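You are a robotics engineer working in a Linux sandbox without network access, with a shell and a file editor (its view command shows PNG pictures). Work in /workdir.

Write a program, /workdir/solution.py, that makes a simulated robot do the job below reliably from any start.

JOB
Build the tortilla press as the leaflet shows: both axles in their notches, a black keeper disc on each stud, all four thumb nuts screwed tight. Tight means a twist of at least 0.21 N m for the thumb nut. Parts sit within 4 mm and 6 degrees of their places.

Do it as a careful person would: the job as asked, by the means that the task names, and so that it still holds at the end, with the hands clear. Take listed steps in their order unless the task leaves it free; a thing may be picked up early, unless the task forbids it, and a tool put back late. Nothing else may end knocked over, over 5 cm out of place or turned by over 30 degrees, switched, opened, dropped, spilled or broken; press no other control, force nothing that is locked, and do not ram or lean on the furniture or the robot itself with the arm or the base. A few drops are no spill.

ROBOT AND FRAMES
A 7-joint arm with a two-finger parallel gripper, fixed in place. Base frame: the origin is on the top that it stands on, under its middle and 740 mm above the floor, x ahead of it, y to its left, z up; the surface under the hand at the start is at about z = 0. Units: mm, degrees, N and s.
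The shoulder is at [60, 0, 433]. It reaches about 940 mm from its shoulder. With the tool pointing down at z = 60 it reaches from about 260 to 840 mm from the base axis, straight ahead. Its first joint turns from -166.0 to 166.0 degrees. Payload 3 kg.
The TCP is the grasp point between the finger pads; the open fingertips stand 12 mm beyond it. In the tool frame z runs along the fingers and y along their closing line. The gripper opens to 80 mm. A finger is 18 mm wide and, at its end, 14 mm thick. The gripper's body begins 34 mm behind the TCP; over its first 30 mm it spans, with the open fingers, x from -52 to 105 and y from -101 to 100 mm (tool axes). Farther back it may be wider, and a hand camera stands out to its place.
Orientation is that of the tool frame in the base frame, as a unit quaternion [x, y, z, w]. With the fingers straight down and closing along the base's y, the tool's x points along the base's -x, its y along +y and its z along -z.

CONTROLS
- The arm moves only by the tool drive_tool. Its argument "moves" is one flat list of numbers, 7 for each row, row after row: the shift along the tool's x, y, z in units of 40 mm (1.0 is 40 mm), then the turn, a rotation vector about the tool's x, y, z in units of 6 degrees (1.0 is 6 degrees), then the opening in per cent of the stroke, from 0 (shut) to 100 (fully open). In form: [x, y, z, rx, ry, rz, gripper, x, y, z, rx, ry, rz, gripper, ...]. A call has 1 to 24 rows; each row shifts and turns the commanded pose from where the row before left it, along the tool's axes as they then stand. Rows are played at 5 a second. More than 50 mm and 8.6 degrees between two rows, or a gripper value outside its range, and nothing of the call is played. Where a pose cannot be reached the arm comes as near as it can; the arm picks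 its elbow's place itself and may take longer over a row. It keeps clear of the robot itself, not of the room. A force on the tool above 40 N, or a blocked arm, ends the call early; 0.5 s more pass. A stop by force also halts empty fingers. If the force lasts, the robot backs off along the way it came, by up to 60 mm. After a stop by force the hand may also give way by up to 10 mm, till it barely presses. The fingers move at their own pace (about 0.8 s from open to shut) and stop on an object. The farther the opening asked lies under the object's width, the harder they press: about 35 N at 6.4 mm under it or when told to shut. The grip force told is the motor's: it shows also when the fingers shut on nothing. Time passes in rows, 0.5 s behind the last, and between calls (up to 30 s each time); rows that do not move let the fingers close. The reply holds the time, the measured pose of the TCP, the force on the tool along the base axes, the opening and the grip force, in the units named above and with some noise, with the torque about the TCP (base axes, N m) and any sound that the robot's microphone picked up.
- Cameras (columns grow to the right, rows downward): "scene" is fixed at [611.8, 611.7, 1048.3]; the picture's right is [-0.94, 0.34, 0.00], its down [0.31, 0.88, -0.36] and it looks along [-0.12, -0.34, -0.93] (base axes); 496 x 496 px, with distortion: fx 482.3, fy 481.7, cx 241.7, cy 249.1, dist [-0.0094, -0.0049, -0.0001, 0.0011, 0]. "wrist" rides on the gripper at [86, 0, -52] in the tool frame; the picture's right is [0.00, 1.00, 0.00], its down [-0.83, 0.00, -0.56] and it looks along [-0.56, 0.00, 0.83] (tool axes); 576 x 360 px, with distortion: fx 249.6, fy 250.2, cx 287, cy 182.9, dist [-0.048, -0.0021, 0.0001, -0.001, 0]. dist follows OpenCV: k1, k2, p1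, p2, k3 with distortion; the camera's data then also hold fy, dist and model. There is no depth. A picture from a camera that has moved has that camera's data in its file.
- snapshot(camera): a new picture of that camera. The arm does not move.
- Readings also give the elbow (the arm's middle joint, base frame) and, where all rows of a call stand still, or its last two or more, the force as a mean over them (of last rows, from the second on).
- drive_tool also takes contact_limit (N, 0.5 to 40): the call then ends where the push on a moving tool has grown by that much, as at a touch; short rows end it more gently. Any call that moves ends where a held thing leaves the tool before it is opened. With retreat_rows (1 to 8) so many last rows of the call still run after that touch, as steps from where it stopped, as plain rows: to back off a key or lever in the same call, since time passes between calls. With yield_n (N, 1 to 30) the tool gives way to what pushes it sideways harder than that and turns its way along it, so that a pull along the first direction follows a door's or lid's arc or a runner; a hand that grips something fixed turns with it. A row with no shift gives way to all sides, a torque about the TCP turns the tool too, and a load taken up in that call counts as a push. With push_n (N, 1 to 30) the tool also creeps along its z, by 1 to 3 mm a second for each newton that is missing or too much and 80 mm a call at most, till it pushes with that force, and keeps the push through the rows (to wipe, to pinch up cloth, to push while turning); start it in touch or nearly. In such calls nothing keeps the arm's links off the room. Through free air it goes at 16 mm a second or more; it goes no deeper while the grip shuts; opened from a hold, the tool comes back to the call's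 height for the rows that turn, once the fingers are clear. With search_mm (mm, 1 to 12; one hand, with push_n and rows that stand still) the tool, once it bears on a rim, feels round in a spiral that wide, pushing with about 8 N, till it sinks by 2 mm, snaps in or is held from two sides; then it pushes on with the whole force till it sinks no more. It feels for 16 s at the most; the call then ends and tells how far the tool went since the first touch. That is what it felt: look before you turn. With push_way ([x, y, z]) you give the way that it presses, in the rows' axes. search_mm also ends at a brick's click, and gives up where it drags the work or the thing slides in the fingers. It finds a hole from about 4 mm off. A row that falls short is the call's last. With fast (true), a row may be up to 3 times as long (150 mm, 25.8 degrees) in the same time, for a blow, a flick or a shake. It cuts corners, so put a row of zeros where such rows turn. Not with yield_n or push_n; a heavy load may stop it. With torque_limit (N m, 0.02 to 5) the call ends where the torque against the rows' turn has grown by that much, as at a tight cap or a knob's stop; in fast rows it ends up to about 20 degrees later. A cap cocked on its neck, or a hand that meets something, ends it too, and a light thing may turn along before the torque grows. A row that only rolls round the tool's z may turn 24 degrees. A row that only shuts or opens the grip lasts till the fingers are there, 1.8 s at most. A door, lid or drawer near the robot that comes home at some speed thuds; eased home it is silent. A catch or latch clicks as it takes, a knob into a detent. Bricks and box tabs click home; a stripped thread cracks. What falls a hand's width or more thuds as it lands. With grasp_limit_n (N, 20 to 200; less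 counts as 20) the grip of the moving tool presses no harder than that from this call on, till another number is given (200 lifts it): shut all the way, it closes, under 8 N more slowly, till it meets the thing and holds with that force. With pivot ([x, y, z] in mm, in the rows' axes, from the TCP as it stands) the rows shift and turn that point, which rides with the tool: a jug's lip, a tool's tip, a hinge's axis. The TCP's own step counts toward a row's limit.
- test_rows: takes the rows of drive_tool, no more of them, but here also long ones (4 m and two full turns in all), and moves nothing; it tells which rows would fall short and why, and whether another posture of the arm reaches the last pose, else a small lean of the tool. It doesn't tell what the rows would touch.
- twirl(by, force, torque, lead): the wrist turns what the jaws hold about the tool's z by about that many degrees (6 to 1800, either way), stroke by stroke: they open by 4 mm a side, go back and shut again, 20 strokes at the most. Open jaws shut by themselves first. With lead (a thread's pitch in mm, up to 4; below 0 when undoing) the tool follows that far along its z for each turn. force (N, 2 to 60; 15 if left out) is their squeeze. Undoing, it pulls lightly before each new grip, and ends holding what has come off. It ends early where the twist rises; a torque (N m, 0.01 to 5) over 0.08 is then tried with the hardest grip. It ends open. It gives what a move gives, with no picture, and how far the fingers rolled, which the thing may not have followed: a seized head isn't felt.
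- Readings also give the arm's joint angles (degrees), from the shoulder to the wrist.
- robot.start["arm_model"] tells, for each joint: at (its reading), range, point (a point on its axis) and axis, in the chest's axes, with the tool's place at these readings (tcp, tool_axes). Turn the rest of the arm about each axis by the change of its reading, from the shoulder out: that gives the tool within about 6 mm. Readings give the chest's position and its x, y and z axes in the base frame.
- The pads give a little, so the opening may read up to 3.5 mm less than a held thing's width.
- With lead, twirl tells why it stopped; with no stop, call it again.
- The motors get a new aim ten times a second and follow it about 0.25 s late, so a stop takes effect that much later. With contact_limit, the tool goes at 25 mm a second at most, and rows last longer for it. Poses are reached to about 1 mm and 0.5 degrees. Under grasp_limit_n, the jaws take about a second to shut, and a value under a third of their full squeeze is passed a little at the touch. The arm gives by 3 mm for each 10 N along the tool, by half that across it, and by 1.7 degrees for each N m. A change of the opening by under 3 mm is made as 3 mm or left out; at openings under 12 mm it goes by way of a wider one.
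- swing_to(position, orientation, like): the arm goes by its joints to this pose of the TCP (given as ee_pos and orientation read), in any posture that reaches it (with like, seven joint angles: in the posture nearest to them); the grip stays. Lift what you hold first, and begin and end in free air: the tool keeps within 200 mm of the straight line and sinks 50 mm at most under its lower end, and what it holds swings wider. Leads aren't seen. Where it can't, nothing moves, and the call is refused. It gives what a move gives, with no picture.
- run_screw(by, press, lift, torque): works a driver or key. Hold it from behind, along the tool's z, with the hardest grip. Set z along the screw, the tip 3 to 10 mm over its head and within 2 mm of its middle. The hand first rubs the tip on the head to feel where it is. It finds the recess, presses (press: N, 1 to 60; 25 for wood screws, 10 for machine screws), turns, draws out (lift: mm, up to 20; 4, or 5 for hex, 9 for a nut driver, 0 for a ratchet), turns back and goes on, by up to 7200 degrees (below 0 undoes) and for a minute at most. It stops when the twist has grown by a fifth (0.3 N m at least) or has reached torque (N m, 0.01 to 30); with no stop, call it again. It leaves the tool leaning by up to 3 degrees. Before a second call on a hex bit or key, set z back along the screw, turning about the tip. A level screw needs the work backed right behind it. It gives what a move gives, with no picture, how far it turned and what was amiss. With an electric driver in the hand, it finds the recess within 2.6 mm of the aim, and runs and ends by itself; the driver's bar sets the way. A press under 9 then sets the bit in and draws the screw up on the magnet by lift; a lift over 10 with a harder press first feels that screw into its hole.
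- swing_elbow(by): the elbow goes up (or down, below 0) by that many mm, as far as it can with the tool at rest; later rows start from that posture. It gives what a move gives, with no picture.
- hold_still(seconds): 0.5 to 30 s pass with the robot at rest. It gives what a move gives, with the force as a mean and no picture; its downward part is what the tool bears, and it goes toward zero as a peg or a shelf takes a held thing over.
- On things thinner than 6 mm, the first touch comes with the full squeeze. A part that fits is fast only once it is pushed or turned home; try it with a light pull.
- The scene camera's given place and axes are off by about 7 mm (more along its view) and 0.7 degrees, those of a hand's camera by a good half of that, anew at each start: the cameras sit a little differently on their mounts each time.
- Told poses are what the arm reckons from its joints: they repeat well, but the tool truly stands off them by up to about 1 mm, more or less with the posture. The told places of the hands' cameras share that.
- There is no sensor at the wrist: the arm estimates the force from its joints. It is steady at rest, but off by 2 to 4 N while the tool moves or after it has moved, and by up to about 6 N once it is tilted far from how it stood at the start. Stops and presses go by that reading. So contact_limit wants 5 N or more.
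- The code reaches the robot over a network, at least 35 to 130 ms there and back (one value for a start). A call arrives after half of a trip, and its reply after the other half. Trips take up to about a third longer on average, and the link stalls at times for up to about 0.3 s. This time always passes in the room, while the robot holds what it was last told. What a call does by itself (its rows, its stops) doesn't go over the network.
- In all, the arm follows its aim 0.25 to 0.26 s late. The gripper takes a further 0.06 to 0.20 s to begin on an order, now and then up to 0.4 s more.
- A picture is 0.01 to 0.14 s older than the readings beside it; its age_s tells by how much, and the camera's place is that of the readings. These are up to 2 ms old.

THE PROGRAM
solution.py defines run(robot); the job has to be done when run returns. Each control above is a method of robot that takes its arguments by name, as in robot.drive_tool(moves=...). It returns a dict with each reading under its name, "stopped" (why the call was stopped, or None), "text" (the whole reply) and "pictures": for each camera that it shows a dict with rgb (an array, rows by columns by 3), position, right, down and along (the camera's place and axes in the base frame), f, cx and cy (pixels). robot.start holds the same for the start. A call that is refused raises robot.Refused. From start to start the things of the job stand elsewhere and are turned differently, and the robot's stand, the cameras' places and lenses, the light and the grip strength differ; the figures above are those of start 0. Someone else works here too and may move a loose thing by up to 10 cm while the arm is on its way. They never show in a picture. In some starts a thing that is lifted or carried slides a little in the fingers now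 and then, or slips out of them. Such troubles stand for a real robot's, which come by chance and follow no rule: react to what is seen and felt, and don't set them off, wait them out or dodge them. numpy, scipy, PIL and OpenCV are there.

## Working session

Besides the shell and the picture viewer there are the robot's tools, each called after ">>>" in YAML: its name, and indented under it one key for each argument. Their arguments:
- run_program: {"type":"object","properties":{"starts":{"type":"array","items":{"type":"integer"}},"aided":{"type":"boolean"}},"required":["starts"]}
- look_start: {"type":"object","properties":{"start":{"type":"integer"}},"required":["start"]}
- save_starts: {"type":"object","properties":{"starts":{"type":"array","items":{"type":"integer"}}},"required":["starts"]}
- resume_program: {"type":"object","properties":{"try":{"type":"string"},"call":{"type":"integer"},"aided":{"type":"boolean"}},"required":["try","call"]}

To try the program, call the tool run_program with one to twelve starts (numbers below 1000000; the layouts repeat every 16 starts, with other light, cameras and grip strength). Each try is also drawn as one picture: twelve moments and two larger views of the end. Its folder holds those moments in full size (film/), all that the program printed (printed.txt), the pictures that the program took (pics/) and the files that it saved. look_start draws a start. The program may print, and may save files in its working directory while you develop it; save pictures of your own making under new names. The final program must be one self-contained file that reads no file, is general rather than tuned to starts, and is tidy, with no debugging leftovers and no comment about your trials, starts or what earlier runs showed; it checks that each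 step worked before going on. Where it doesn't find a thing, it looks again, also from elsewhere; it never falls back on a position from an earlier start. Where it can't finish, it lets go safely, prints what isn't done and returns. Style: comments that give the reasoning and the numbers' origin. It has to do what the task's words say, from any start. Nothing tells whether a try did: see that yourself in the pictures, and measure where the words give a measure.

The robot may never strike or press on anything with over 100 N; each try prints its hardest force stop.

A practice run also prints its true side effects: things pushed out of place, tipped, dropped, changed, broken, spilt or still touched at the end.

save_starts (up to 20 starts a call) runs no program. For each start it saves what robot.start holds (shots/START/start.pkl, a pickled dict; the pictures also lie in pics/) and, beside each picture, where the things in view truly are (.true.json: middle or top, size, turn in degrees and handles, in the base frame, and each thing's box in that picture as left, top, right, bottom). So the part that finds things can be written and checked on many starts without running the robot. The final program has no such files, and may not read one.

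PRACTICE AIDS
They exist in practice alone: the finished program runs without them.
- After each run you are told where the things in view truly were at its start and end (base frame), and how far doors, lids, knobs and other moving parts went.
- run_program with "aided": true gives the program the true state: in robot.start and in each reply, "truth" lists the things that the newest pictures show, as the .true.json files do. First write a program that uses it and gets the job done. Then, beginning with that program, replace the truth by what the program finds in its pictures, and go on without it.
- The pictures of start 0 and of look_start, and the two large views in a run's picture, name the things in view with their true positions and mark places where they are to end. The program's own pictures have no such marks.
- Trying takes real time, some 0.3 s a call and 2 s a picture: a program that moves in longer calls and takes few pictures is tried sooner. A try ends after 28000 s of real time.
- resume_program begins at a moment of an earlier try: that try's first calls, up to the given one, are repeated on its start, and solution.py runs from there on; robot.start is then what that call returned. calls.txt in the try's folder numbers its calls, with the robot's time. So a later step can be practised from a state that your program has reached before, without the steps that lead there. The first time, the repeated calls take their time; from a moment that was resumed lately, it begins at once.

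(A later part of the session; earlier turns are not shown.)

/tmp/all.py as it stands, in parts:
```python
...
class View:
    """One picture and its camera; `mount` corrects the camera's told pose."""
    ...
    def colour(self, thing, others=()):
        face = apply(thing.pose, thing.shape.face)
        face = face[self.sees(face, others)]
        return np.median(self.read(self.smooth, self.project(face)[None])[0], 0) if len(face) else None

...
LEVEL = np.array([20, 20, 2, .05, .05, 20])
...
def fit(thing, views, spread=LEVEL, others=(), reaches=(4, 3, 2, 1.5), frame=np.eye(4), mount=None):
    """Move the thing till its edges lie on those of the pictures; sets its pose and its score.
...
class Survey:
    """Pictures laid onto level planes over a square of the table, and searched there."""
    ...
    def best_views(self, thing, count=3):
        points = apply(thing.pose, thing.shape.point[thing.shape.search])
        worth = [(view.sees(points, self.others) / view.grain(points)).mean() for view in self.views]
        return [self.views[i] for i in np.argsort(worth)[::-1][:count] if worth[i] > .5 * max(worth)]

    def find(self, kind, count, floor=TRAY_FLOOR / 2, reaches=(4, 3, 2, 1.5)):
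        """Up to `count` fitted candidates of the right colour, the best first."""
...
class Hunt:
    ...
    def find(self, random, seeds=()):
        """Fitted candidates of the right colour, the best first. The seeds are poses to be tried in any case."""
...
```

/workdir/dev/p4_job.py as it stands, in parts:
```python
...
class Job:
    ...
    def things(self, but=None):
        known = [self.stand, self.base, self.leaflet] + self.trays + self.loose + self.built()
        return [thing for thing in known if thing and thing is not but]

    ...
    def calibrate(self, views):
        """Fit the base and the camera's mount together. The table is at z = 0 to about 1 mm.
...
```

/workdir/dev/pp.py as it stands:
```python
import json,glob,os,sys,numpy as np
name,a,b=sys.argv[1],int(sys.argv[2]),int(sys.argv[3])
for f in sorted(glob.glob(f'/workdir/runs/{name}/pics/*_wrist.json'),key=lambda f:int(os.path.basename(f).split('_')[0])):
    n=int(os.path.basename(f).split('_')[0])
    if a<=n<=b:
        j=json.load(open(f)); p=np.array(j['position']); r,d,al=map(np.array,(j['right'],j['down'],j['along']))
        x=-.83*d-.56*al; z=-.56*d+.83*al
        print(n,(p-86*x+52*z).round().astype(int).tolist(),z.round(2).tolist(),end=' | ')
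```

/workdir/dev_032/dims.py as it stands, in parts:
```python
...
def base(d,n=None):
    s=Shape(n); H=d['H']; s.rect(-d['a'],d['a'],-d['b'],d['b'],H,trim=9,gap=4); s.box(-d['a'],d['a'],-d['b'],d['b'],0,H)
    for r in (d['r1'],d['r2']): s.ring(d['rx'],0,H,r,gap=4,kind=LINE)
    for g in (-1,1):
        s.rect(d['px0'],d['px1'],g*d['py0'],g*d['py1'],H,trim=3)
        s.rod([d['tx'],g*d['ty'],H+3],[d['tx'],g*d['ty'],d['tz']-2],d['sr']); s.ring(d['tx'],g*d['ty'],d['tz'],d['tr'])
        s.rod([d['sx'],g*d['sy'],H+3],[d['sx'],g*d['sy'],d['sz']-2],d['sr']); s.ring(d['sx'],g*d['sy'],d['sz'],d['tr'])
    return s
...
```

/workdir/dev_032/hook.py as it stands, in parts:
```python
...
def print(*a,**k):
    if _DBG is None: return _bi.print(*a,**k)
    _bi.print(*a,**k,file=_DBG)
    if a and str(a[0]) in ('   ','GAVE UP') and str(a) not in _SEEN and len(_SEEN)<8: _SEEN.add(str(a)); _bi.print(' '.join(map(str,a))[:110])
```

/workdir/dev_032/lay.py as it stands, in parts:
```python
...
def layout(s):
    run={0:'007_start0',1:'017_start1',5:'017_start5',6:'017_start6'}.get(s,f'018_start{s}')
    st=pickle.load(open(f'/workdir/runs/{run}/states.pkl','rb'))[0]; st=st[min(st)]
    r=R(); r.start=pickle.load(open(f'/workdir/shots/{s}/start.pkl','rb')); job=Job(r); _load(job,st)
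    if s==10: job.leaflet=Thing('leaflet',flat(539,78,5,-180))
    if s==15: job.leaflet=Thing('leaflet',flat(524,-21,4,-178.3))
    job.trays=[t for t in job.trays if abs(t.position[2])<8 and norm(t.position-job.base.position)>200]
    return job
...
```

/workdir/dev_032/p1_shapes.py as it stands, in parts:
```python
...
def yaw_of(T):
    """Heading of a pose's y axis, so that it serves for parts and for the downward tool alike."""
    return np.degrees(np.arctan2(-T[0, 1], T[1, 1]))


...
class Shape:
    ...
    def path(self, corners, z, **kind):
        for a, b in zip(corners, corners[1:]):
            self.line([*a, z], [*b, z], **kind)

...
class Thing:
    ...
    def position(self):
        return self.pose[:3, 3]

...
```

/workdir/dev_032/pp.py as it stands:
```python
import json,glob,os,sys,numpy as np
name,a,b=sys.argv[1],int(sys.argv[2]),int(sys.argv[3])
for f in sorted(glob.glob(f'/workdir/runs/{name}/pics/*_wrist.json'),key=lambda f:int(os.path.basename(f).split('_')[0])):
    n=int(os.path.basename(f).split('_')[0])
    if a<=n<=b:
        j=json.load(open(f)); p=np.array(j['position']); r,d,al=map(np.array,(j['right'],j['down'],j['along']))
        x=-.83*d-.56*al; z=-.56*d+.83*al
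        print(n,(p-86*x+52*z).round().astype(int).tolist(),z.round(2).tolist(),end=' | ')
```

View /workdir/runs/037_start147/film.png

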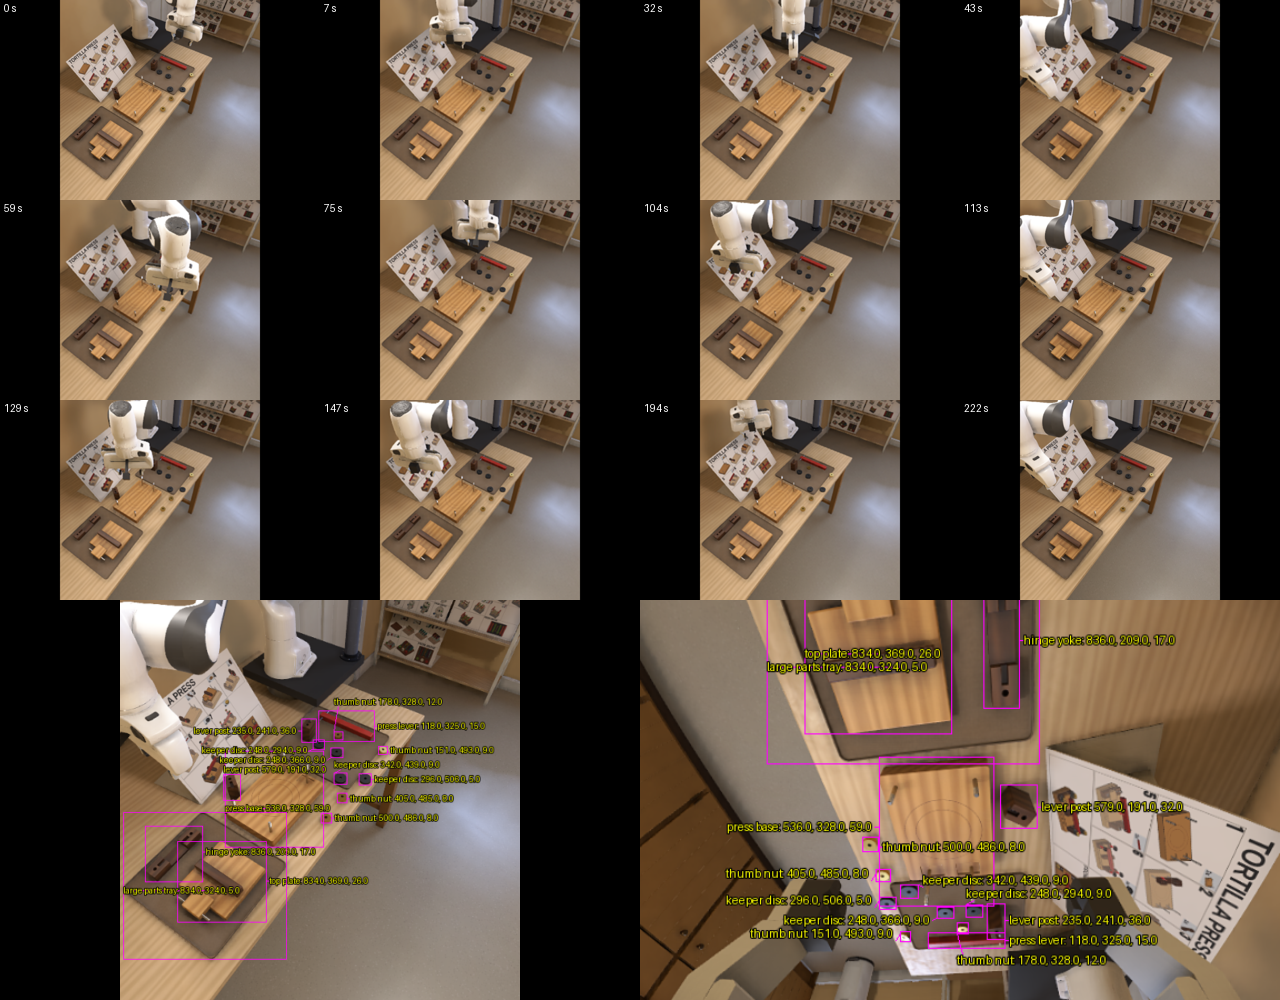

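View /workdir/runs/037_start151/film.png

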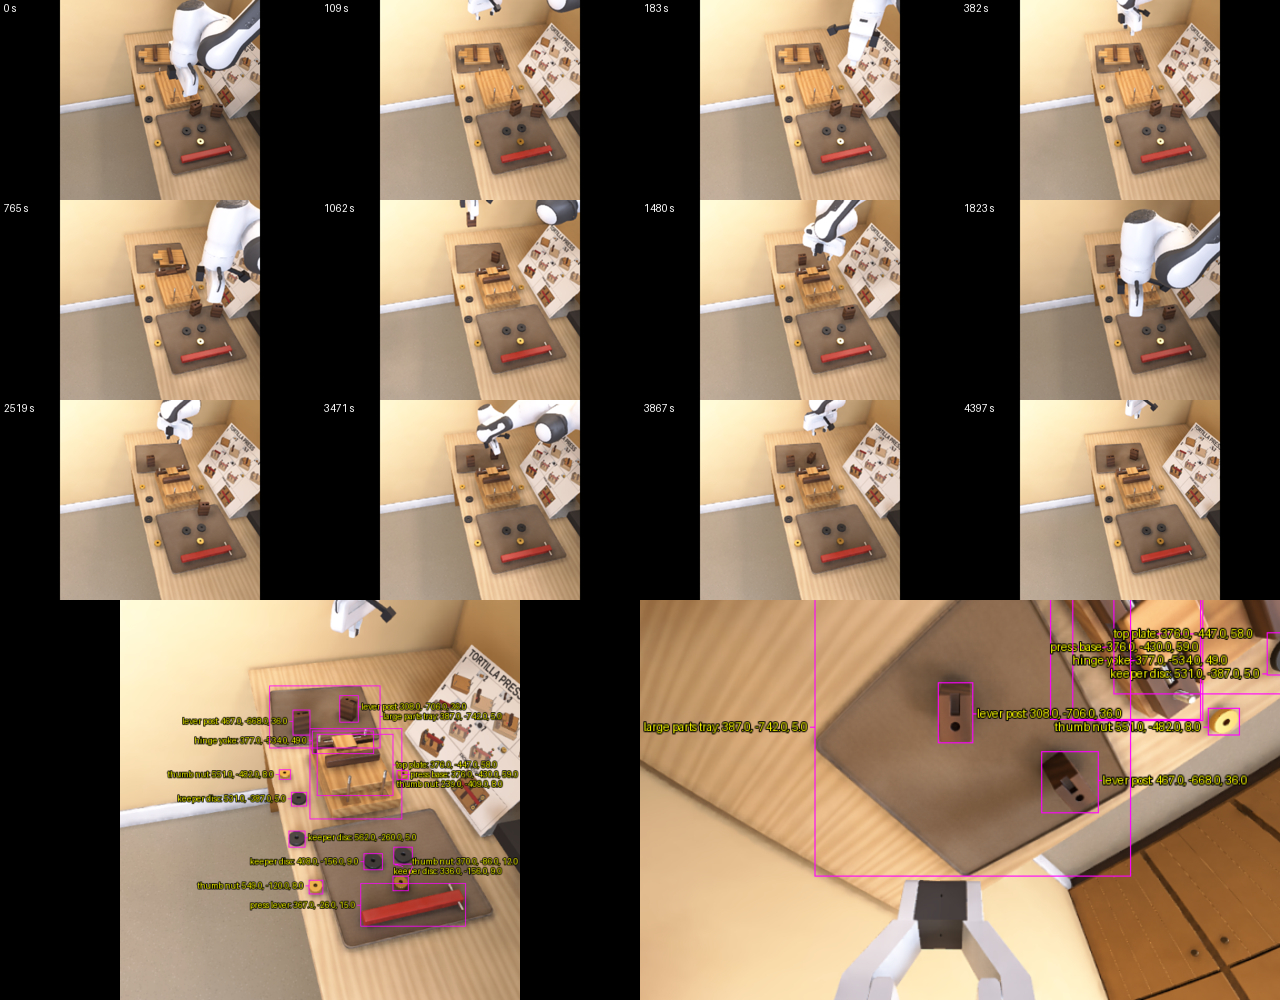

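```bash
cd /workdir/dev; sed -n 1,300p p2_vision.py
```

```text
# ------------------------------------------------------------------------------------- pictures

class View:
    """One picture and its camera; `mount` corrects the camera's told pose."""

    def __init__(self, picture, mount=np.zeros(6), finger_gap=None):
        self.rgb = picture["rgb"]
        self.smooth = cv2.GaussianBlur(self.rgb.astype(np.float32), (0, 0), .7)
        self.focal = np.array([picture["f"], picture["fy"]])
        self.centre, self.dist = np.array([picture["cx"], picture["cy"]]), np.array(picture["dist"])
        axes = np.column_stack([picture["right"], picture["down"], picture["along"]])
        self.told = pose_of(picture["position"], Rotation.from_matrix(axes).as_matrix())
        self.pose = self.told @ twist(mount)
        self.tool = self.told @ inv(CAMERA)   # of use for the wrist camera alone
        self.free = np.zeros(self.rgb.shape[:2], np.uint8)
        self.free[4:-4, 4:-4] = 1
        if finger_gap is not None:
            self.hide_fingers(finger_gap)

    def hide_fingers(self, gap):
        """Mask each finger's tip and shank, taken as boxes in the tool frame."""
        for side in (-1, 1):
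            for xs, ys, zs in (((-10, 10), (-1, 16), (-9, 13)), ((-12, 11), (8, 28), (-34, -8))):
                corners = np.array(list(itertools.product(xs, side * (gap / 2 + np.array(ys)), zs)))
                uv = self.project(apply(self.tool, corners))
                cv2.fillConvexPoly(self.free, cv2.convexHull(uv.round().astype(np.int32)), 0)

    @property
    def eye(self):
        return self.pose[:3, 3]

    def project(self, points, pose=None):
        pose = self.pose if pose is None else pose
        q = (points - pose[:3, 3]) @ pose[:3, :3]
        x, y = (q[..., i] / np.maximum(q[..., 2], 1.) for i in (0, 1))
        r2 = np.minimum(x * x + y * y, 3.)  # the lens model folds over far outside the picture
        k1, k2, p1, p2, k3 = self.dist
        gain = 1 + r2 * (k1 + r2 * (k2 + r2 * k3))
        return np.stack([x * gain + 2 * p1 * x * y + p2 * (r2 + 2 * x * x),
                         y * gain + p1 * (r2 + 2 * y * y) + 2 * p2 * x * y], -1) * self.focal + self.centre

    def read(self, image, uv):
        uv = uv.astype(np.float32)
        return cv2.remap(image, uv[..., 0], uv[..., 1], cv2.INTER_LINEAR)

    def sees(self, points, others=()):
        seen = self.read(self.free, self.project(points)[None])[0] > 0
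        for other in others:
            back = inv(other.pose)
            seen &= ~blocked(apply(back, points), apply(back, self.eye), other.shape.boxes, .5)
        return seen

    def grain(self, points):
        """The length on a level surface that one pixel covers at these points."""
        ray = points - self.eye
        return norm(ray, axis=-1) ** 2 / np.maximum(-ray[..., 2], 1.) / self.focal[0]

    def colour(self, thing, others=()):
        face = apply(thing.pose, thing.shape.face)
        face = face[self.sees(face, others)]
        return np.median(self.read(self.smooth, self.project(face)[None])[0], 0) if len(face) else None

    def colours(self, thing, others=()):
        """Samples from all over the thing's image."""
        points = apply(thing.pose, inside_of(thing.shape, 200))
        return self.read(self.smooth, self.project(points)[None])[0][self.sees(points, others)]

    def edges(self, thing, others, reach, lost=0.):
        """Look across each visible edge of the model, up to `reach` pixels, for the picture's edge.

        Returns the model points' numbers, the pixels found, the normals and the edges' strengths.
        """
        shape, T = thing.shape, thing.pose
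        eye = apply(inv(T), self.eye)
        points = apply(T, shape.outline(eye, lost)[0])
        ok = self.sees(points, others) & shape.shows(eye)
        uv = self.project(points)
        along = self.project(points + shape.tangent @ T[:3, :3].T) - uv
        along /= norm(along, axis=1)[:, None] + 1e-9
        # Two edges that run side by side within the blur can't be told apart: keep the main one.
        index = np.flatnonzero(ok)
        a, b = index[cKDTree(uv[index]).query_pairs(2.5, output_type="ndarray")].T
        close = (shape.edge[a] != shape.edge[b]) & (abs((along[a] * along[b]).sum(1)) > .9)
        a, b = a[close], b[close]
        ok[a[~shape.search[a]]] = ok[b[~shape.search[b]]] = False
        index = np.flatnonzero(ok)
        uv, along = uv[index], along[index]
        normal = along[:, ::-1] * [-1, 1]
        if not len(index):
            return index, uv, normal, np.zeros(0)
        steps = np.arange(-reach - 2, reach + 2.1, .5)
        across = uv[:, None] + steps[:, None] * normal[:, None]
        profile = sum(self.read(self.smooth, across + k * along[:, None]) for k in (-1, 0, 1)) / 3
        step = norm(profile[:, 6:-2] - profile[:, 2:-6], axis=2)
        groove = np.maximum((profile[:, 8:] + profile[:, :-8]) / 2 - profile[:, 4:-4], 0).sum(2)
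        contrast = np.where(shape.groove[index, None], groove, step)
        steps = steps[4:-4]
        peak = (contrast[:, 1:-1] >= contrast[:, :-2]) & (contrast[:, 1:-1] > contrast[:, 2:])
        best = np.argmax(peak * contrast[:, 1:-1] * np.exp(-(steps[1:-1] / reach) ** 2), 1) + 1
        left, top, right = (contrast[np.arange(len(index)), best + k] for k in (-1, 0, 1))
        offset = steps[best] + np.clip(.25 * (left - right) / np.minimum(left - 2 * top + right, -1e-6), -.5, .5)
        # Grain and noise reach about 5 grey levels; from 20 on an edge counts in full.
        return index, uv + normal * offset[:, None], normal, np.clip((top - 5) / 15, 0, 1) * peak.any(1)


# The wrist camera in the tool frame, as the robot's description gives it.
CAMERA = pose_of([86.3, 0, -52], np.column_stack([[0, 1, 0], [-.8271, 0, -.562], [-.562, 0, .8271]]))
MOUNT_ERROR = np.array([4, 4, 4, .5, .5, .5])

# How far a pose may differ from a guess: shifts along, then turns about, the thing's own axes.
LEVEL = np.array([20, 20, 2, .05, .05, 20])
LYING = np.array([20, 20, .1, .05, .05, 20])
ASKEW = np.array([20, 20, 4, 10, 10, 20])
FREE = np.full(6, 10.)


def fit(thing, views, spread=LEVEL, others=(), reaches=(4, 3, 2, 1.5), frame=np.eye(4), mount=None):
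    """Move the thing till its edges lie on those of the pictures; sets its pose and its score.

    The pose is held to the guess by `spread`, along the axes of `frame` (given in the thing's own).
    With a `mount`, the camera's mount is fitted too, and returned.
    """
    shape, guess, unframe = thing.shape, thing.pose @ frame, inv(frame)
    x = np.zeros(7) if mount is None else np.r_[np.zeros(7), mount]   # the pose, the width lost in shade, the mount
    prior = 1 / np.r_[spread, shape.dim, MOUNT_ERROR][:len(x)]
    for reach in reaches:
        found = [(view, *view.edges(thing, others, reach, x[6])) for view in views]
        found = [(view, [shape.outline(apply(inv(thing.pose), view.eye), lost)[0][i] for lost in (0, 1)],
                  uv, normal, strength, i) for view, i, uv, normal, strength in found if len(i)]
        if not found:
            thing.score = thing.shown = 0.
            return mount

        def misses(x):
            T = guess @ twist(x[:6]) @ unframe
            cameras = [view.pose if mount is None else view.told @ twist(x[7:]) for view, *_ in found]
            return np.concatenate([((view.project(apply(T, full + x[6] * (less - full)), camera) - uv) * normal).sum(1)
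                                   for camera, (view, (full, less), uv, normal, _, _) in zip(cameras, found)])

        strength = np.concatenate([f[4] for f in found])
        index = np.concatenate([f[5] for f in found])
        miss = misses(x)
        jacobian = np.column_stack([misses(x + d) - miss for d in np.eye(len(x)) * .01]) / .01
        step = np.zeros(len(x))
        for _ in range(5):
            weight = strength * shape.weight[index] / (1 + ((miss + jacobian @ step) / (reach / 3)) ** 2)
            step = -np.linalg.solve((jacobian.T * weight) @ jacobian + np.diag(prior ** 2),
                                    (jacobian.T * weight) @ miss + prior ** 2 * x)
        x = x + step
        thing.pose = guess @ twist(x[:6]) @ unframe
        if mount is not None:
            for view in views:
                view.pose = view.told @ twist(x[7:])
    # The score is the share of the visible edges that the pictures confirm.
    hit = np.minimum(2 * strength, 1) * (abs(miss + jacobian @ step) < .8)
    thing.shown = shape.weight[index].sum()
    thing.score = float(hit @ shape.weight[index] / (thing.shown + 8))
    return None if mount is None else x[7:]


def coloured_right(kind, rgb):
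    """Wide limits, for the light and the cameras' colour casts differ, and brass may glare white."""
    r, g, b = np.moveaxis(rgb, -1, 0) + 1.
    if kind in ("base", "plate"):
        return (r > 1.15 * g) & (g > 1.3 * b) & (g > 60)
    if kind in ("yoke", "post"):
        return (r > 1.12 * g) & (r < 2.2 * g) & (g < 150)
    if kind == "lever":
        return (r > 1.45 * g) & (g < 1.4 * b)
    if kind == "disc":
        return (r < 1.4 * b) & (g < 160)
    if kind == "nut":
        return (g > 1.4 * b) & (r < 1.6 * g) | (g > 215)
    if kind == "tray":
        return (r < 2 * b) & (g < 170)
    return (r < 1.65 * b) & (g > 80)


class Survey:
    """Pictures laid onto level planes over a square of the table, and searched there."""

    # Cell size, and the step and the range of the turns tried: the rim moves by about a cell a step.
    SEARCH = {"base": (3., 3, 360), "leaflet": (5., 2, 360), "tray": (5., 3, 180), "plate": (3., 4, 360),
              "lever": (3., 3, 180), "yoke": (1.5, 3, 180),
              "post": (1.5, 10, 360), "disc": (1.5, 360, 360), "nut": (1.5, 360, 360)}

    def __init__(self, views, low, high, others=()):
        self.views, self.low, self.high, self.others = views, np.array(low), np.array(high), list(others)
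        self.layers = {}

    def layer(self, z, cell):
        """At height z: the edges' direction, as a vector of the doubled angle, and the colour."""
        if (z, cell) not in self.layers:
            x, y = np.meshgrid(*(np.arange(a, b, cell) for a, b in zip(self.low, self.high)))
            points = np.stack([x, y, 0 * x + z], -1).astype(np.float32)
            total, weights = np.zeros(x.shape, np.complex64), np.full(x.shape, 1e-6, np.float32)
            colour = np.zeros(points.shape, np.float32)
            for view in self.views:
                uv, grain = view.project(points), view.grain(points)
                free = view.free.copy()
                for other in self.others:
                    for box in other.corners():
                        if box[:, 2].max() > z + 3 and ((box - view.eye) @ view.pose[:3, 2]).min() > 10:
                            box[:, 2] = np.maximum(box[:, 2], z)
                            outline = np.clip(view.project(box), -3000, 3000).astype(np.int32)
                            cv2.fillConvexPoly(free, cv2.convexHull(outline), 0)
                seen = cv2.erode(view.read(free, uv), np.ones((3, 3), np.uint8))
                rgb = view.read(view.smooth, uv)
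                image = cv2.GaussianBlur(np.log(rgb + 40), (0, 0), .7)
                gradient = cv2.Sobel(image, -1, 1, 0) + 1j * cv2.Sobel(image, -1, 0, 1)
                edge = (gradient ** 2).sum(2) * np.clip(grain / cell, 1, 2) ** 2
                weight = seen / np.maximum(grain, .6) ** 4  # the sharpest view of a spot counts most
                total += weight * edge / (abs(edge) + .12)
                colour += weight[..., None] * rgb
                weights += weight
            total /= weights
            self.layers[z, cell] = (cv2.GaussianBlur(np.dstack([total.real, total.imag]), (0, 0), .7),
                                    colour / weights[..., None])
        return self.layers[z, cell]

    def guesses(self, kind, floor, count):
        """The poses at which the thing's top edges match the layers best."""
        shape, (cell, turn, turns) = SHAPES[kind], self.SEARCH[kind]
        corner = (shape.point + np.sqrt(2) * shape.outward * shape.radius[:, None]).round(3)
        point, tangent, weight = (a[shape.search] for a in (corner, shape.tangent, shape.weight))
        half = int(norm(point[:, :2], axis=1).max() / cell) + 2
        best = best_yaw = None
        for yaw in range(0, turns, turn):
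            spin = np.exp(1j * np.radians(yaw))
            at = (point[:, 0] + 1j * point[:, 1]) * spin / cell + half * (1 + 1j)
            normal = -((tangent[:, 0] + 1j * tangent[:, 1]) * spin) ** 2 * weight / weight.sum()
            match = 0
            for z in np.unique(point[:, 2]):
                on = point[:, 2] == z
                stamp = np.zeros((2 * half + 1, 2 * half + 1, 2), np.float32)
                np.add.at(stamp, (at[on].imag.round().astype(int), at[on].real.round().astype(int)),
                          np.c_[normal[on].real, normal[on].imag])
                layer = cv2.copyMakeBorder(self.layer(z + floor, cell)[0], *[half] * 4, cv2.BORDER_CONSTANT)
                match = match + cv2.matchTemplate(layer, stamp, cv2.TM_CCORR)
            if best is None:
                best, best_yaw = match, np.zeros(match.shape)
            best_yaw[match > best], best = yaw, np.maximum(best, match)
        rows, columns = np.indices(best.shape)
        spin, share = np.exp(1j * np.radians(best_yaw)) / cell, 0
        for z in np.unique(shape.face[:, 2]):   # the look of the face, at each cell's best turn
            edges, colour = self.layer(z + floor, cell)
            right = coloured_right(kind, colour).astype(np.float32)
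            if kind == "leaflet":   # its print tells it from the floor, which is as pale
                right *= np.minimum(cv2.blur(norm(edges, axis=2), (9, 9)) / .15, 1)
            for x, y, _ in shape.face[shape.face[:, 2] == z]:
                at = columns + 1j * rows + (x + 1j * y) * spin
                share += cv2.remap(right, np.float32(at.real), np.float32(at.imag), cv2.INTER_LINEAR) / len(shape.face)
        best *= share
        for _ in range(count):
            row, column = np.unravel_index(best.argmax(), best.shape)
            if best[row, column] < (.03 if kind == "leaflet" else .1):
                return
            yield flat(*(self.low + [column * cell, row * cell]), floor, best_yaw[row, column])
            cv2.circle(best, (int(column), int(row)), int(max(15 / cell, half / 3)), 0, -1)

    def best_views(self, thing, count=3):
        points = apply(thing.pose, thing.shape.point[thing.shape.search])
        worth = [(view.sees(points, self.others) / view.grain(points)).mean() for view in self.views]
        return [self.views[i] for i in np.argsort(worth)[::-1][:count] if worth[i] > .5 * max(worth)]

    def find(self, kind, count, floor=TRAY_FLOOR / 2, reaches=(4, 3, 2, 1.5)):
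        """Up to `count` fitted candidates of the right colour, the best first."""
        found = []
        for pose in self.guesses(kind, floor, count):
            ends = (0, 180) if kind in ("lever", "base", "post") else (0,)
            slides = (0, 8, -8, 16, -16) if kind == "lever" else (0,)   # its long edges match anywhere along them
            rivals = [Thing(kind, pose @ flat(x, yaw=yaw)) for x in slides for yaw in ends]
            views = self.best_views(rivals[0])
            for rival in rivals:
                fit(rival, views, LEVEL, self.others, reaches)
            thing = max(rivals, key=lambda rival: rival.score)
            colours = [view.colour(thing, self.others) for view in views]
            if any(rgb is not None and coloured_right(kind, rgb) for rgb in colours):
                found.append(thing)
        return sorted(found, key=lambda thing: -thing.score)


def colour_cells(rgb):
    """Hue and brightness, as indices into a histogram."""
    r, g, b = np.moveaxis(np.log(rgb + 15), -1, 0)
    return tuple(np.clip(v, 0, 47).astype(int) for v in ((r - g) * 28 + 12, (g - b) * 28 + 12, (g - 2.7) * 12))


def histogram(colours, blur):
    counts = np.zeros((48, 48, 48))
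    np.add.at(counts, colour_cells(np.vstack(colours)), 1)
    return gaussian_filter(counts / counts.sum(), blur)


class Hunt:
    """The search for a part that fell and may lie in any pose, in several pictures at once.

    Many resting poses are drawn by lot. Those whose edges come near the pictures', with the
    part's colour between them, are improved.
    """
```

```bash
cd /workdir/dev; export OMP_NUM_THREADS=1 OPENBLAS_NUM_THREADS=1; cat common.py; sed -n 262,305p p1_shapes.py; cat > tv.py <<'E'
from lay import *
import json
def pic(name,n,cam='wrist'):
    f=f'/workdir/runs/{name}/pics/{n:03d}_{cam}'; j=json.load(open(f+'.json')); j['rgb']=cv2.imread(f+'.png')[...,::-1].copy(); return j
def nums(name,cam='wrist'): return sorted(int(os.path.basename(f).split('_')[0]) for f in glob.glob(f'/workdir/runs/{name}/pics/*_{cam}.json'))
def view(name,n,mount=np.zeros(6),gap=80): v=View(pic(name,n),mount,gap); v.n=n; return v
E
cat > a15.py <<'E'
from tv import *
name='037_start147'; N=nums(name); print(N, json.load(open(f'/workdir/runs/{name}/pics/005_wrist.json')).keys())
job=layout(3); true=job.leaflet; print('layout leaflet',true.position,yaw_of(true.pose)); job.leaflet=None; job.trays=[]; job.loose=[]; job.arm.mount=np.zeros(6)
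views=[view(name,n) for n in N[1:5]]
job.calibrate(views); print(job.base.position,job.base.score,job.arm.mount)
allv=[view(name,n,job.arm.mount) for n in N[5:15]]
c=job.base.position
for k in range(-1,5):
    vs=views+(allv[2*k:2*k+2] if k>=0 else [])
    S=Survey(vs,c[:2]-600,c[:2]+600,job.things()); t0=time.time()
    f=S.find('leaflet',40,0.,(8,5,3,2,1.5))
    t=Thing('leaflet',true.pose); bv=S.best_views(t); fit(t,bv,LEVEL,job.things(),(8,5,3,2,1.5))
    print(k,[(x.position.round().tolist(),round(yaw_of(x.pose)),round(x.score,2)) for x in f[:4]],'true',t.position.round(),round(t.score,2),[v.n for v in bv],[v.colour(t,job.things()) for v in bv],'%.1fs'%(time.time()-t0))
E
python a15.py
```

```text
import sys,os,pickle,json,glob,time
sys.path.insert(0,'/workdir/dev')
from sheet import *
_SRC=''.join(open(f).read() for f in sorted(glob.glob('/workdir/dev/p[0-9]_*.py')))
open('/tmp/all.py','w').write(_SRC); exec(compile(_SRC,'/tmp/all.py','exec'))
np.set_printoptions(suppress=True,precision=1,linewidth=160)
def truth(s):
    th=json.load(open(f'/workdir/shots/{s}/pics/000_scene.true.json'))['things']+json.load(open(f'/workdir/shots/{s}/pics/000_wrist.true.json'))['things']
    out=[]
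    for t in th:
        k=t['name'].split()[-1]
        if k in SHAPES and not any(o.kind==k and norm(o.position[:2]-t['centre'][:2])<1 for o in out): out.append(Thing(k,flat(*t['centre'][:2],t['foot_top_z'][0],t['yaw'])))
    return out
def overlay(view,things,scale=1,mask=False,others=()):
    im=cv2.resize(view.rgb,None,fx=scale,fy=scale,interpolation=cv2.INTER_CUBIC)
    if mask:
        m=cv2.resize(view.free,None,fx=scale,fy=scale,interpolation=0); cv2.drawContours(im,cv2.findContours(m,cv2.RETR_LIST,1)[0],-1,(255,0,255),1)
    for t in things:
        i,uv,n,st=view.edges(t,[o for o in list(things)+list(others) if o is not t],1.5)
        p=view.project(apply(t.pose,t.shape.outline(apply(inv(t.pose),view.eye))[0][i]))
        for u,q,w in zip(p,uv,st): cv2.circle(im,tuple(np.round((u+.5)*scale-.5).astype(int)),int(scale>2.5),(0,255,255) if w>.3 and norm(u-q)<.8 else (255,0,0),-1)
    return im
        s.box(-x, x, -y, y, 0, height)
    s.drum = radius, height
    s.face = np.array([.65 * radius * heading(a) + [0, 0, height] for a in range(0, 360, 30)])
    return s


def leaflet_shape():
    """A sheet 420 wide that leans back by 30 degrees; as a solid, a flight of low steps."""
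    s = Shape()
    s.line([-210, -96, 0], [210, -96, 0], gap=8, search=True)
    s.line([-210, 54, 265], [210, 54, 265], gap=8, search=True)
    for x in (-210, 210):
        s.line([x, -96, 0], [x, 54, 265], gap=6)
    for z in np.arange(0, 265, 265 / 20):
        s.box(-210, 210, -93 + z * 150 / 265, 96 - z * 36 / 265, z, z + 265 / 20)
    s.face = np.array([[x, -96 + z * 150 / 265, z] for x in range(-200, 201, 50) for z in (10, 90, 170, 255)])
    s.sheet = True
    return s


def tray_shape():
    """Only the rim is a solid: the floor is what the fingers are meant to come down to."""
    s = Shape()
    s.block(-150, 150, -160, 160, 0, 9, 3, gap=6, trim=15)
    s.boxes = s.boxes[:0]
    for side in (-1, 1):
        s.box(side * 145, side * 150, -160, 160, -10, 9)
        s.box(-150, 150, side * 155, side * 160, -10, 9)
    s.face = np.array([[x, y, 7.] for x in (-130, -45, 45, 130) for y in (-140, -50, 50, 140)])
    return s


def stand_shape():
    """The robot's own plate, which overhangs the table, with its foot and the pole on it."""
    s = Shape()
    s.box(-205, 162, -155, 217, 68, 100)
    s.box(-130, 130, -130, 130, 0, 68)
    s.box(-100, 150, -100, 100, 100, 330)
    s.box(-195, -105, 120, 210, 100, 900)
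    return s


SHAPES = {"base": base_shape(), "yoke": yoke_shape(), "plate": plate_shape(), "post": post_shape(),
          "lever": lever_shape(), "disc": round_shape(19.9, 9., 5., 1.), "nut": round_shape(14.5, 15., 4.2, 0.),
[0, 5, 8, 11, 15, 21, 25, 28, 32, 35, 39, 43, 47, 50, 54, 60, 62, 65, 69, 72, 75, 78, 81, 84, 87, 91, 94, 97, 100] dict_keys(['position', 'right', 'down', 'along', 'f', 'cx', 'cy', 'fy', 'dist', 'model', 'age_s'])
layout leaflet [470.6  22.7   3.1] -173.85094686842734
  calibrated [0.64, 0.92]
[536.9 327.6  -0. ] 0.9230042582177943 [ 1.3  5.5  4.8 -0.2  0.2  0.3]
-1 [([472.0, 21.0, 3.0], -174, 0.92), ([727.0, 631.0, -2.0], 0, 0.55), ([388.0, 631.0, -1.0], 0, 0.55), ([468.0, 631.0, -1.0], 0, 0.52)] true [472.  21.   3.] 0.92 [8, 11, 15] [array([208.5, 179. , 164.1], dtype=float32), array([190. , 165. , 147.4], dtype=float32), array([175.2, 149.7, 136.4], dtype=float32)] 3.2s
0 [([472.0, 21.0, 3.0], -174, 0.92), ([696.0, 631.0, -2.0], 0, 0.66), ([594.0, 631.0, -2.0], 0, 0.59), ([81.0, 440.0, -1.0], 180, 0.59)] true [472.  21.   3.] 0.92 [8, 11, 15] [array([208.5, 179. , 164.1], dtype=float32), array([190. , 165. , 147.4], dtype=float32), array([175.2, 149.7, 136.4], dtype=float32)] 3.3s
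1 [([472.0, 21.0, 3.0], -174, 0.92), ([295.0, 1.0, 3.0], -174, 0.51), ([379.0, 10.0, 3.0], -174, 0.5), ([474.0, 440.0, -4.0], 180, 0.49)] true [472.  21.   3.] 0.92 [8, 11, 15] [array([208.5, 179. , 164.1], dtype=float32), array([190. , 165. , 147.4], dtype=float32), array([175.2, 149.7, 136.4], dtype=float32)] 3.5s
2 [([473.0, 21.0, 5.0], -174, 0.94), ([380.0, 10.0, 3.0], -174, 0.57), ([372.0, 631.0, -1.0], 0, 0.54), ([686.0, 631.0, -2.0], 0, 0.49)] true [473.  21.   5.] 0.93 [8, 35, 11] [array([205. , 175.3, 162.7], dtype=float32), array([201.2, 171.7, 157.6], dtype=float32), array([187.7, 156.4, 137.2], dtype=float32)] 3.4s
3 [([462.0, 20.0, 1.0], -174, 0.71), ([384.0, 631.0, -1.0], 0, 0.55), ([319.0, 4.0, 1.0], -174, 0.54), ([467.0, 631.0, -1.0], 0, 0.52)] true [473.  22.   2.] 0.91 [47, 43] [array([213. , 184.4, 169.9], dtype=float32), array([204.5, 180. , 165.3], dtype=float32)] 3.3s
4 [([472.0, 21.0, 3.0], -174, 0.92), ([653.0, 631.0, -2.0], 0, 0.69), ([755.0, 631.0, -2.0], 0, 0.59), ([82.0, 440.0, -1.0], 180, 0.58)] true [472.  21.   3.] 0.92 [8, 11, 15] [array([208.5, 179. , 164.1], dtype=float32), array([190. , 165. , 147.4], dtype=float32), array([175.2, 149.7, 136.4], dtype=float32)] 3.4s
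```

```bash
cd /workdir/dev; export OMP_NUM_THREADS=1 OPENBLAS_NUM_THREADS=1; python pp.py 037_start151 0 520 | fold -w 3000; echo; sed -n '100,420p' /workdir/runs/037_start151/calls.txt | awk 'NR%25==0'
```

```text
0 [446, -188, 270] [0.0, 0.0, -1.0] | 6 [317, -345, 340] [-0.0, -0.0, -1.0] | 8 [439, -632, 340] [0.01, -0.0, -1.0] | 11 [416, -303, 340] [-0.0, -0.0, -1.0] | 13 [282, -494, 340] [0.01, 0.0, -1.0] | 16 [428, -518, 340] [0.0, 0.0, -1.0] | 20 [452, -373, 340] [-0.01, -0.01, -1.0] | 23 [380, -424, 240] [-0.0, -0.0, -1.0] | 25 [390, -465, 241] [-0.19, 0.28, -0.94] | 28 [315, -470, 190] [0.21, 0.15, -0.97] | 30 [360, -422, 316] [0.1, -0.14, -0.99] | 33 [302, -751, 300] [0.0, -0.0, -1.0] | 35 [353, -666, 301] [0.0, -0.0, -1.0] | 38 [320, -211, 301] [-0.0, 0.01, -1.0] | 40 [345, -131, 300] [0.01, -0.0, -1.0] | 43 [341, -193, 300] [0.0, 0.0, -1.0] | 46 [360, -111, 300] [0.0, -0.0, -1.0] | 50 [374, -709, 199] [-0.0, 0.0, -1.0] | 54 [396, -138, 299] [-0.0, 0.0, -1.0] | 58 [355, -402, 301] [-0.0, -0.01, -1.0] | 61 [349, -738, 200] [0.01, 0.0, -1.0] | 65 [357, -159, 300] [0.0, -0.0, -1.0] | 70 [351, -456, 200] [0.0, 0.0, -1.0] | 72 [355, -402, 301] [0.0, -0.01, -1.0] | 75 [360, -717, 199] [-0.0, 0.0, -1.0] | 78 [374, -110, 300] [0.01, -0.0, -1.0] | 81 [350, -248, 275] [-0.0, -0.0, -1.0] | 84 [332, -193, 276] [-0.0, 0.0, -1.0] | 91 [483, -671, 202] [0.01, -0.01, -1.0] | 93 [359, -560, 201] [-0.0, 0.0, -1.0] | 95 [510, -406, 250] [-0.0, -0.0, -1.0] | 98 [203, -398, 200] [0.01, -0.0, -1.0] | 100 [209, -716, 200] [0.0, -0.0, -1.0] | 104 [499, -102, 249] [0.0, -0.0, -1.0] | 107 [410, 55, 301] [-0.01, -0.0, -1.0] | 110 [234, -301, 200] [0.0, 0.01, -1.0] | 115 [513, -563, 199] [-0.0, -0.0, -1.0] | 118 [505, -253, 276] [0.0, -0.0, -1.0] | 120 [208, -558, 198] [0.0, 0.0, -1.0]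 | 122 [194, -780, 201] [-0.0, -0.01, -1.0] | 126 [499, 46, 252] [0.01, 0.0, -1.0] | 128 [353, -456, 200] [-0.0, 0.01, -1.0] | 130 [337, -746, 201] [0.0, -0.0, -1.0] | 134 [368, -145, 301] [0.0, 0.0, -1.0] | 136 [357, -300, 300] [0.0, 0.01, -1.0] | 138 [293, -236, 250] [-0.0, 0.0, -1.0] | 140 [462, -691, 202] [0.0, 0.0, -1.0] | 143 [348, -612, 200] [0.01, 0.0, -1.0] | 145 [518, -461, 274] [-0.0, -0.0, -1.0] | 147 [185, -447, 199] [0.01, 0.0, -1.0] | 149 [183, -763, 201] [-0.0, 0.0, -1.0] | 153 [533, -145, 275] [-0.0, 0.0, -1.0] | 155 [387, 16, 300] [0.0, 0.0, -1.0] | 157 [194, -305, 201] [-0.0, 0.0, -1.0] | 159 [513, -615, 199] [0.0, 0.0, -1.0] | 162 [523, -303, 275] [-0.0, 0.0, -1.0] | 164 [184, -606, 201] [0.01, 0.0, -1.0] | 166 [166, -791, 201] [-0.0, 0.0, -1.0] | 170 [546, 16, 251] [-0.0, 0.0, -1.0] | 174 [278, -673, 101] [0.01, -0.0, -1.0] | 176 [278, -672, 51] [-0.0, -0.0, -1.0] | 180 [277, -671, 51] [0.01, 0.0, -1.0] | 183 [318, -534, 125] [0.01, 0.01, -1.0] | 191 [319, -536, 109] [-0.0, 0.01, -1.0] | 198 [319, -535, 125] [-0.0, 0.01, -1.0] | 202 [427, -708, 102] [-0.1, -0.49, -0.87] | 204 [422, -732, 63] [-0.1, -0.49, -0.87] | 212 [367, -705, 110] [-0.0, -0.0, -1.0] | 215 [359, -676, 200] [0.0, -0.01, -1.0] | 217 [344, -726, 200] [0.0, 0.01, -1.0] | 219 [363, -718, 200] [0.0, -0.01, -1.0] | 221 [359, -559, 201] [0.0, 0.0, -1.0] | 224 [209, -716, 200] [0.0, -0.0, -1.0] | 226 [486, -670, 2
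00] [0.0, 0.0, -1.0] | 228 [206, -558, 200] [0.0, -0.01, -1.0] | 230 [515, -562, 199] [0.0, 0.0, -1.0] | 232 [195, -782, 202] [0.0, -0.01, -1.0] | 234 [356, -402, 300] [0.0, -0.0, -1.0] | 236 [204, -399, 201] [0.0, -0.0, -1.0] | 239 [509, -406, 249] [-0.0, -0.0, -1.0] | 241 [349, -248, 275] [0.0, -0.0, -1.0] | 244 [232, -302, 199] [0.0, 0.0, -1.0] | 247 [505, -251, 275] [-0.0, -0.01, -1.0] | 249 [376, -111, 300] [-0.0, -0.0, -1.0] | 253 [332, -194, 275] [0.0, 0.0, -1.0] | 256 [501, -101, 251] [0.0, -0.0, -1.0] | 259 [408, 55, 300] [-0.0, 0.0, -1.0] | 262 [500, 47, 250] [0.0, -0.0, -1.0] | 266 [339, -747, 197] [0.0, 0.0, -1.0] | 268 [349, -612, 201] [0.0, 0.0, -1.0] | 270 [183, -763, 200] [0.01, 0.0, -1.0] | 272 [462, -691, 199] [-0.0, 0.0, -1.0] | 274 [184, -605, 200] [0.01, -0.0, -1.0] | 276 [514, -616, 199] [-0.0, -0.0, -1.0] | 278 [167, -793, 200] [0.01, 0.0, -1.0] | 280 [353, -456, 200] [0.0, 0.0, -1.0] | 282 [186, -448, 200] [0.0, 0.0, -1.0] | 285 [518, -460, 274] [0.0, -0.0, -1.0] | 287 [357, -301, 301] [0.0, 0.01, -1.0] | 289 [194, -305, 201] [0.0, 0.0, -1.0] | 291 [524, -303, 275] [0.0, -0.0, -1.0] | 295 [369, -144, 300] [0.0, 0.0, -1.0] | 297 [293, -237, 225] [-0.0, 0.0, -1.0] | 299 [533, -144, 275] [0.0, 0.0, -1.0] | 301 [385, 16, 301] [-0.01, 0.0, -1.0] | 304 [544, 17, 251] [-0.0, 0.0, -1.0] | 307 [369, -706, 110] [-0.02, -0.18, -0.99] | 309 [366, -712, 66] [-0.03, -0.17, -0.99] | 316 [312, -716, 117] [0.28, 0.13, -0.95] | 320 [329, -662, 200] [0.0, -0.0, -1.0] | 322 [313, -714, 200] [-0.0, 0.0, -1.0] | 324 [363, -718, 200] [0.01, -0.0, -1.0] | 326 [360, -559, 200] [-0.01, -0.0, -1.0] | 328 [209, -716, 199] [0.0, 0.0, -1.0] | 330 [207, -557, 200] [0.0, -0.01, -1.0] | 332 [485, -670, 200] [-0.0, 0.0, -1.0] | 334 [513, -563, 200] [0.01, -0.01, -1.0] | 337 [195,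 -781, 201] [-0.0, -0.0, -1.0] | 339 [355, -402, 301] [0.0, -0.01, -1.0] | 341 [203, -398, 200] [0.0, 0.0, -1.0] | 343 [510, -407, 250] [0.0, -0.0, -1.0] | 345 [348, -247, 276] [0.0, -0.0, -1.0] | 348 [234, -300, 200] [0.0, 0.01, -1.0] | 353 [504, -254, 275] [0.0, -0.01, -1.0] | 358 [376, -110, 300] [0.01, 0.0, -1.0] | 361 [332, -193, 276] [-0.01, 0.0, -1.0] | 366 [501, -102, 250] [-0.0, 0.0, -1.0] | 371 [409, 55, 301] [-0.0, -0.0, -1.0] | 374 [499, 46, 251] [0.0, -0.0, -1.0] | 378 [339, -747, 199] [-0.0, 0.0, -1.0] | 380 [348, -612, 201] [0.01, 0.0, -1.0] | 382 [184, -764, 201] [0.0, 0.0, -1.0] | 384 [185, -606, 201] [0.0, -0.0, -1.0] | 386 [463, -691, 198] [0.0, 0.01, -1.0] | 388 [512, -615, 200] [0.0, -0.01, -1.0] | 390 [166, -792, 200] [0.01, 0.01, -1.0] | 392 [350, -455, 200] [0.0, -0.0, -1.0] | 394 [186, -448, 200] [0.0, 0.0, -1.0] | 396 [517, -460, 275] [0.0, 0.0, -1.0] | 398 [358, -300, 301] [-0.0, 0.0, -1.0] | 400 [193, -305, 201] [0.0, 0.0, -1.0] | 403 [524, -303, 275] [0.0, 0.01, -1.0] | 405 [369, -144, 300] [0.0, -0.0, -1.0] | 407 [293, -237, 225] [-0.01, 0.0, -1.0] | 409 [533, -145, 276] [0.01, 0.0, -1.0] | 411 [385, 16, 301] [-0.01, 0.01, -1.0] | 413 [545, 17, 251] [-
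0.0, 0.0, -1.0] | 416 [328, -724, 113] [0.01, 0.0, -1.0] | 418 [332, -726, 68] [-0.0, 0.01, -1.0] | 422 [333, -727, 64] [-0.0, -0.0, -1.0] | 427 [351, -439, 106] [0.01, -0.01, -1.0] | 434 [351, -440, 89] [0.0, -0.01, -1.0] | 439 [351, -440, 142] [0.01, -0.01, -1.0] | 441 [330, -224, 131] [0.08, -0.33, -0.94] | 443 [333, -239, 86] [0.07, -0.33, -0.94] | 447 [336, -247, 86] [0.07, -0.33, -0.94] | 450 [398, -667, 102] [0.04, -0.0, -1.0] | 457 [251, -229, 133] [-0.12, 0.15, -0.98] | 459 [247, -223, 89] [-0.11, 0.15, -0.98] | 463 [243, -219, 86] [-0.12, 0.15, -0.98] | 465 [284, -211, 102] [-0.18, 0.0, -0.99] | 473 [397, -669, 137] [0.0, 0.0, -1.0] | 475 [396, -669, 88] [0.01, -0.0, -1.0] | 479 [395, -669, 86] [-0.0, 0.0, -1.0] | 481 [307, -677, 102] [-0.0, 0.01, -1.0] | 488 [286, -212, 136] [0.0, 0.0, -1.0] | 490 [283, -212, 88] [0.0, 0.0, -1.0] | 494 [284, -212, 86] [0.0, 0.0, -1.0] | 498 [458, -668, 103] [0.01, -0.01, -1.0] | 504 [309, -678, 137] [-0.0, -0.01, -1.0] | 506 [307, -677, 88] [0.01, -0.01, -1.0] | 510 [307, -676, 86] [0.0, 0.0, -1.0] | 513 [283, -212, 103] [0.01, 0.0, -1.0] | 
124 309.9 s drive_tool
149 394.1 s drive_tool
174 452.4 s drive_tool
199 512.2 s drive_tool
224 570.0 s drive_tool
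249 616.1 s snapshot
274 685.4 s drive_tool
299 732.4 s drive_tool
324 783.8 s snapshot
349 835.3 s snapshot
374 888.5 s snapshot
399 936.5 s drive_tool
```

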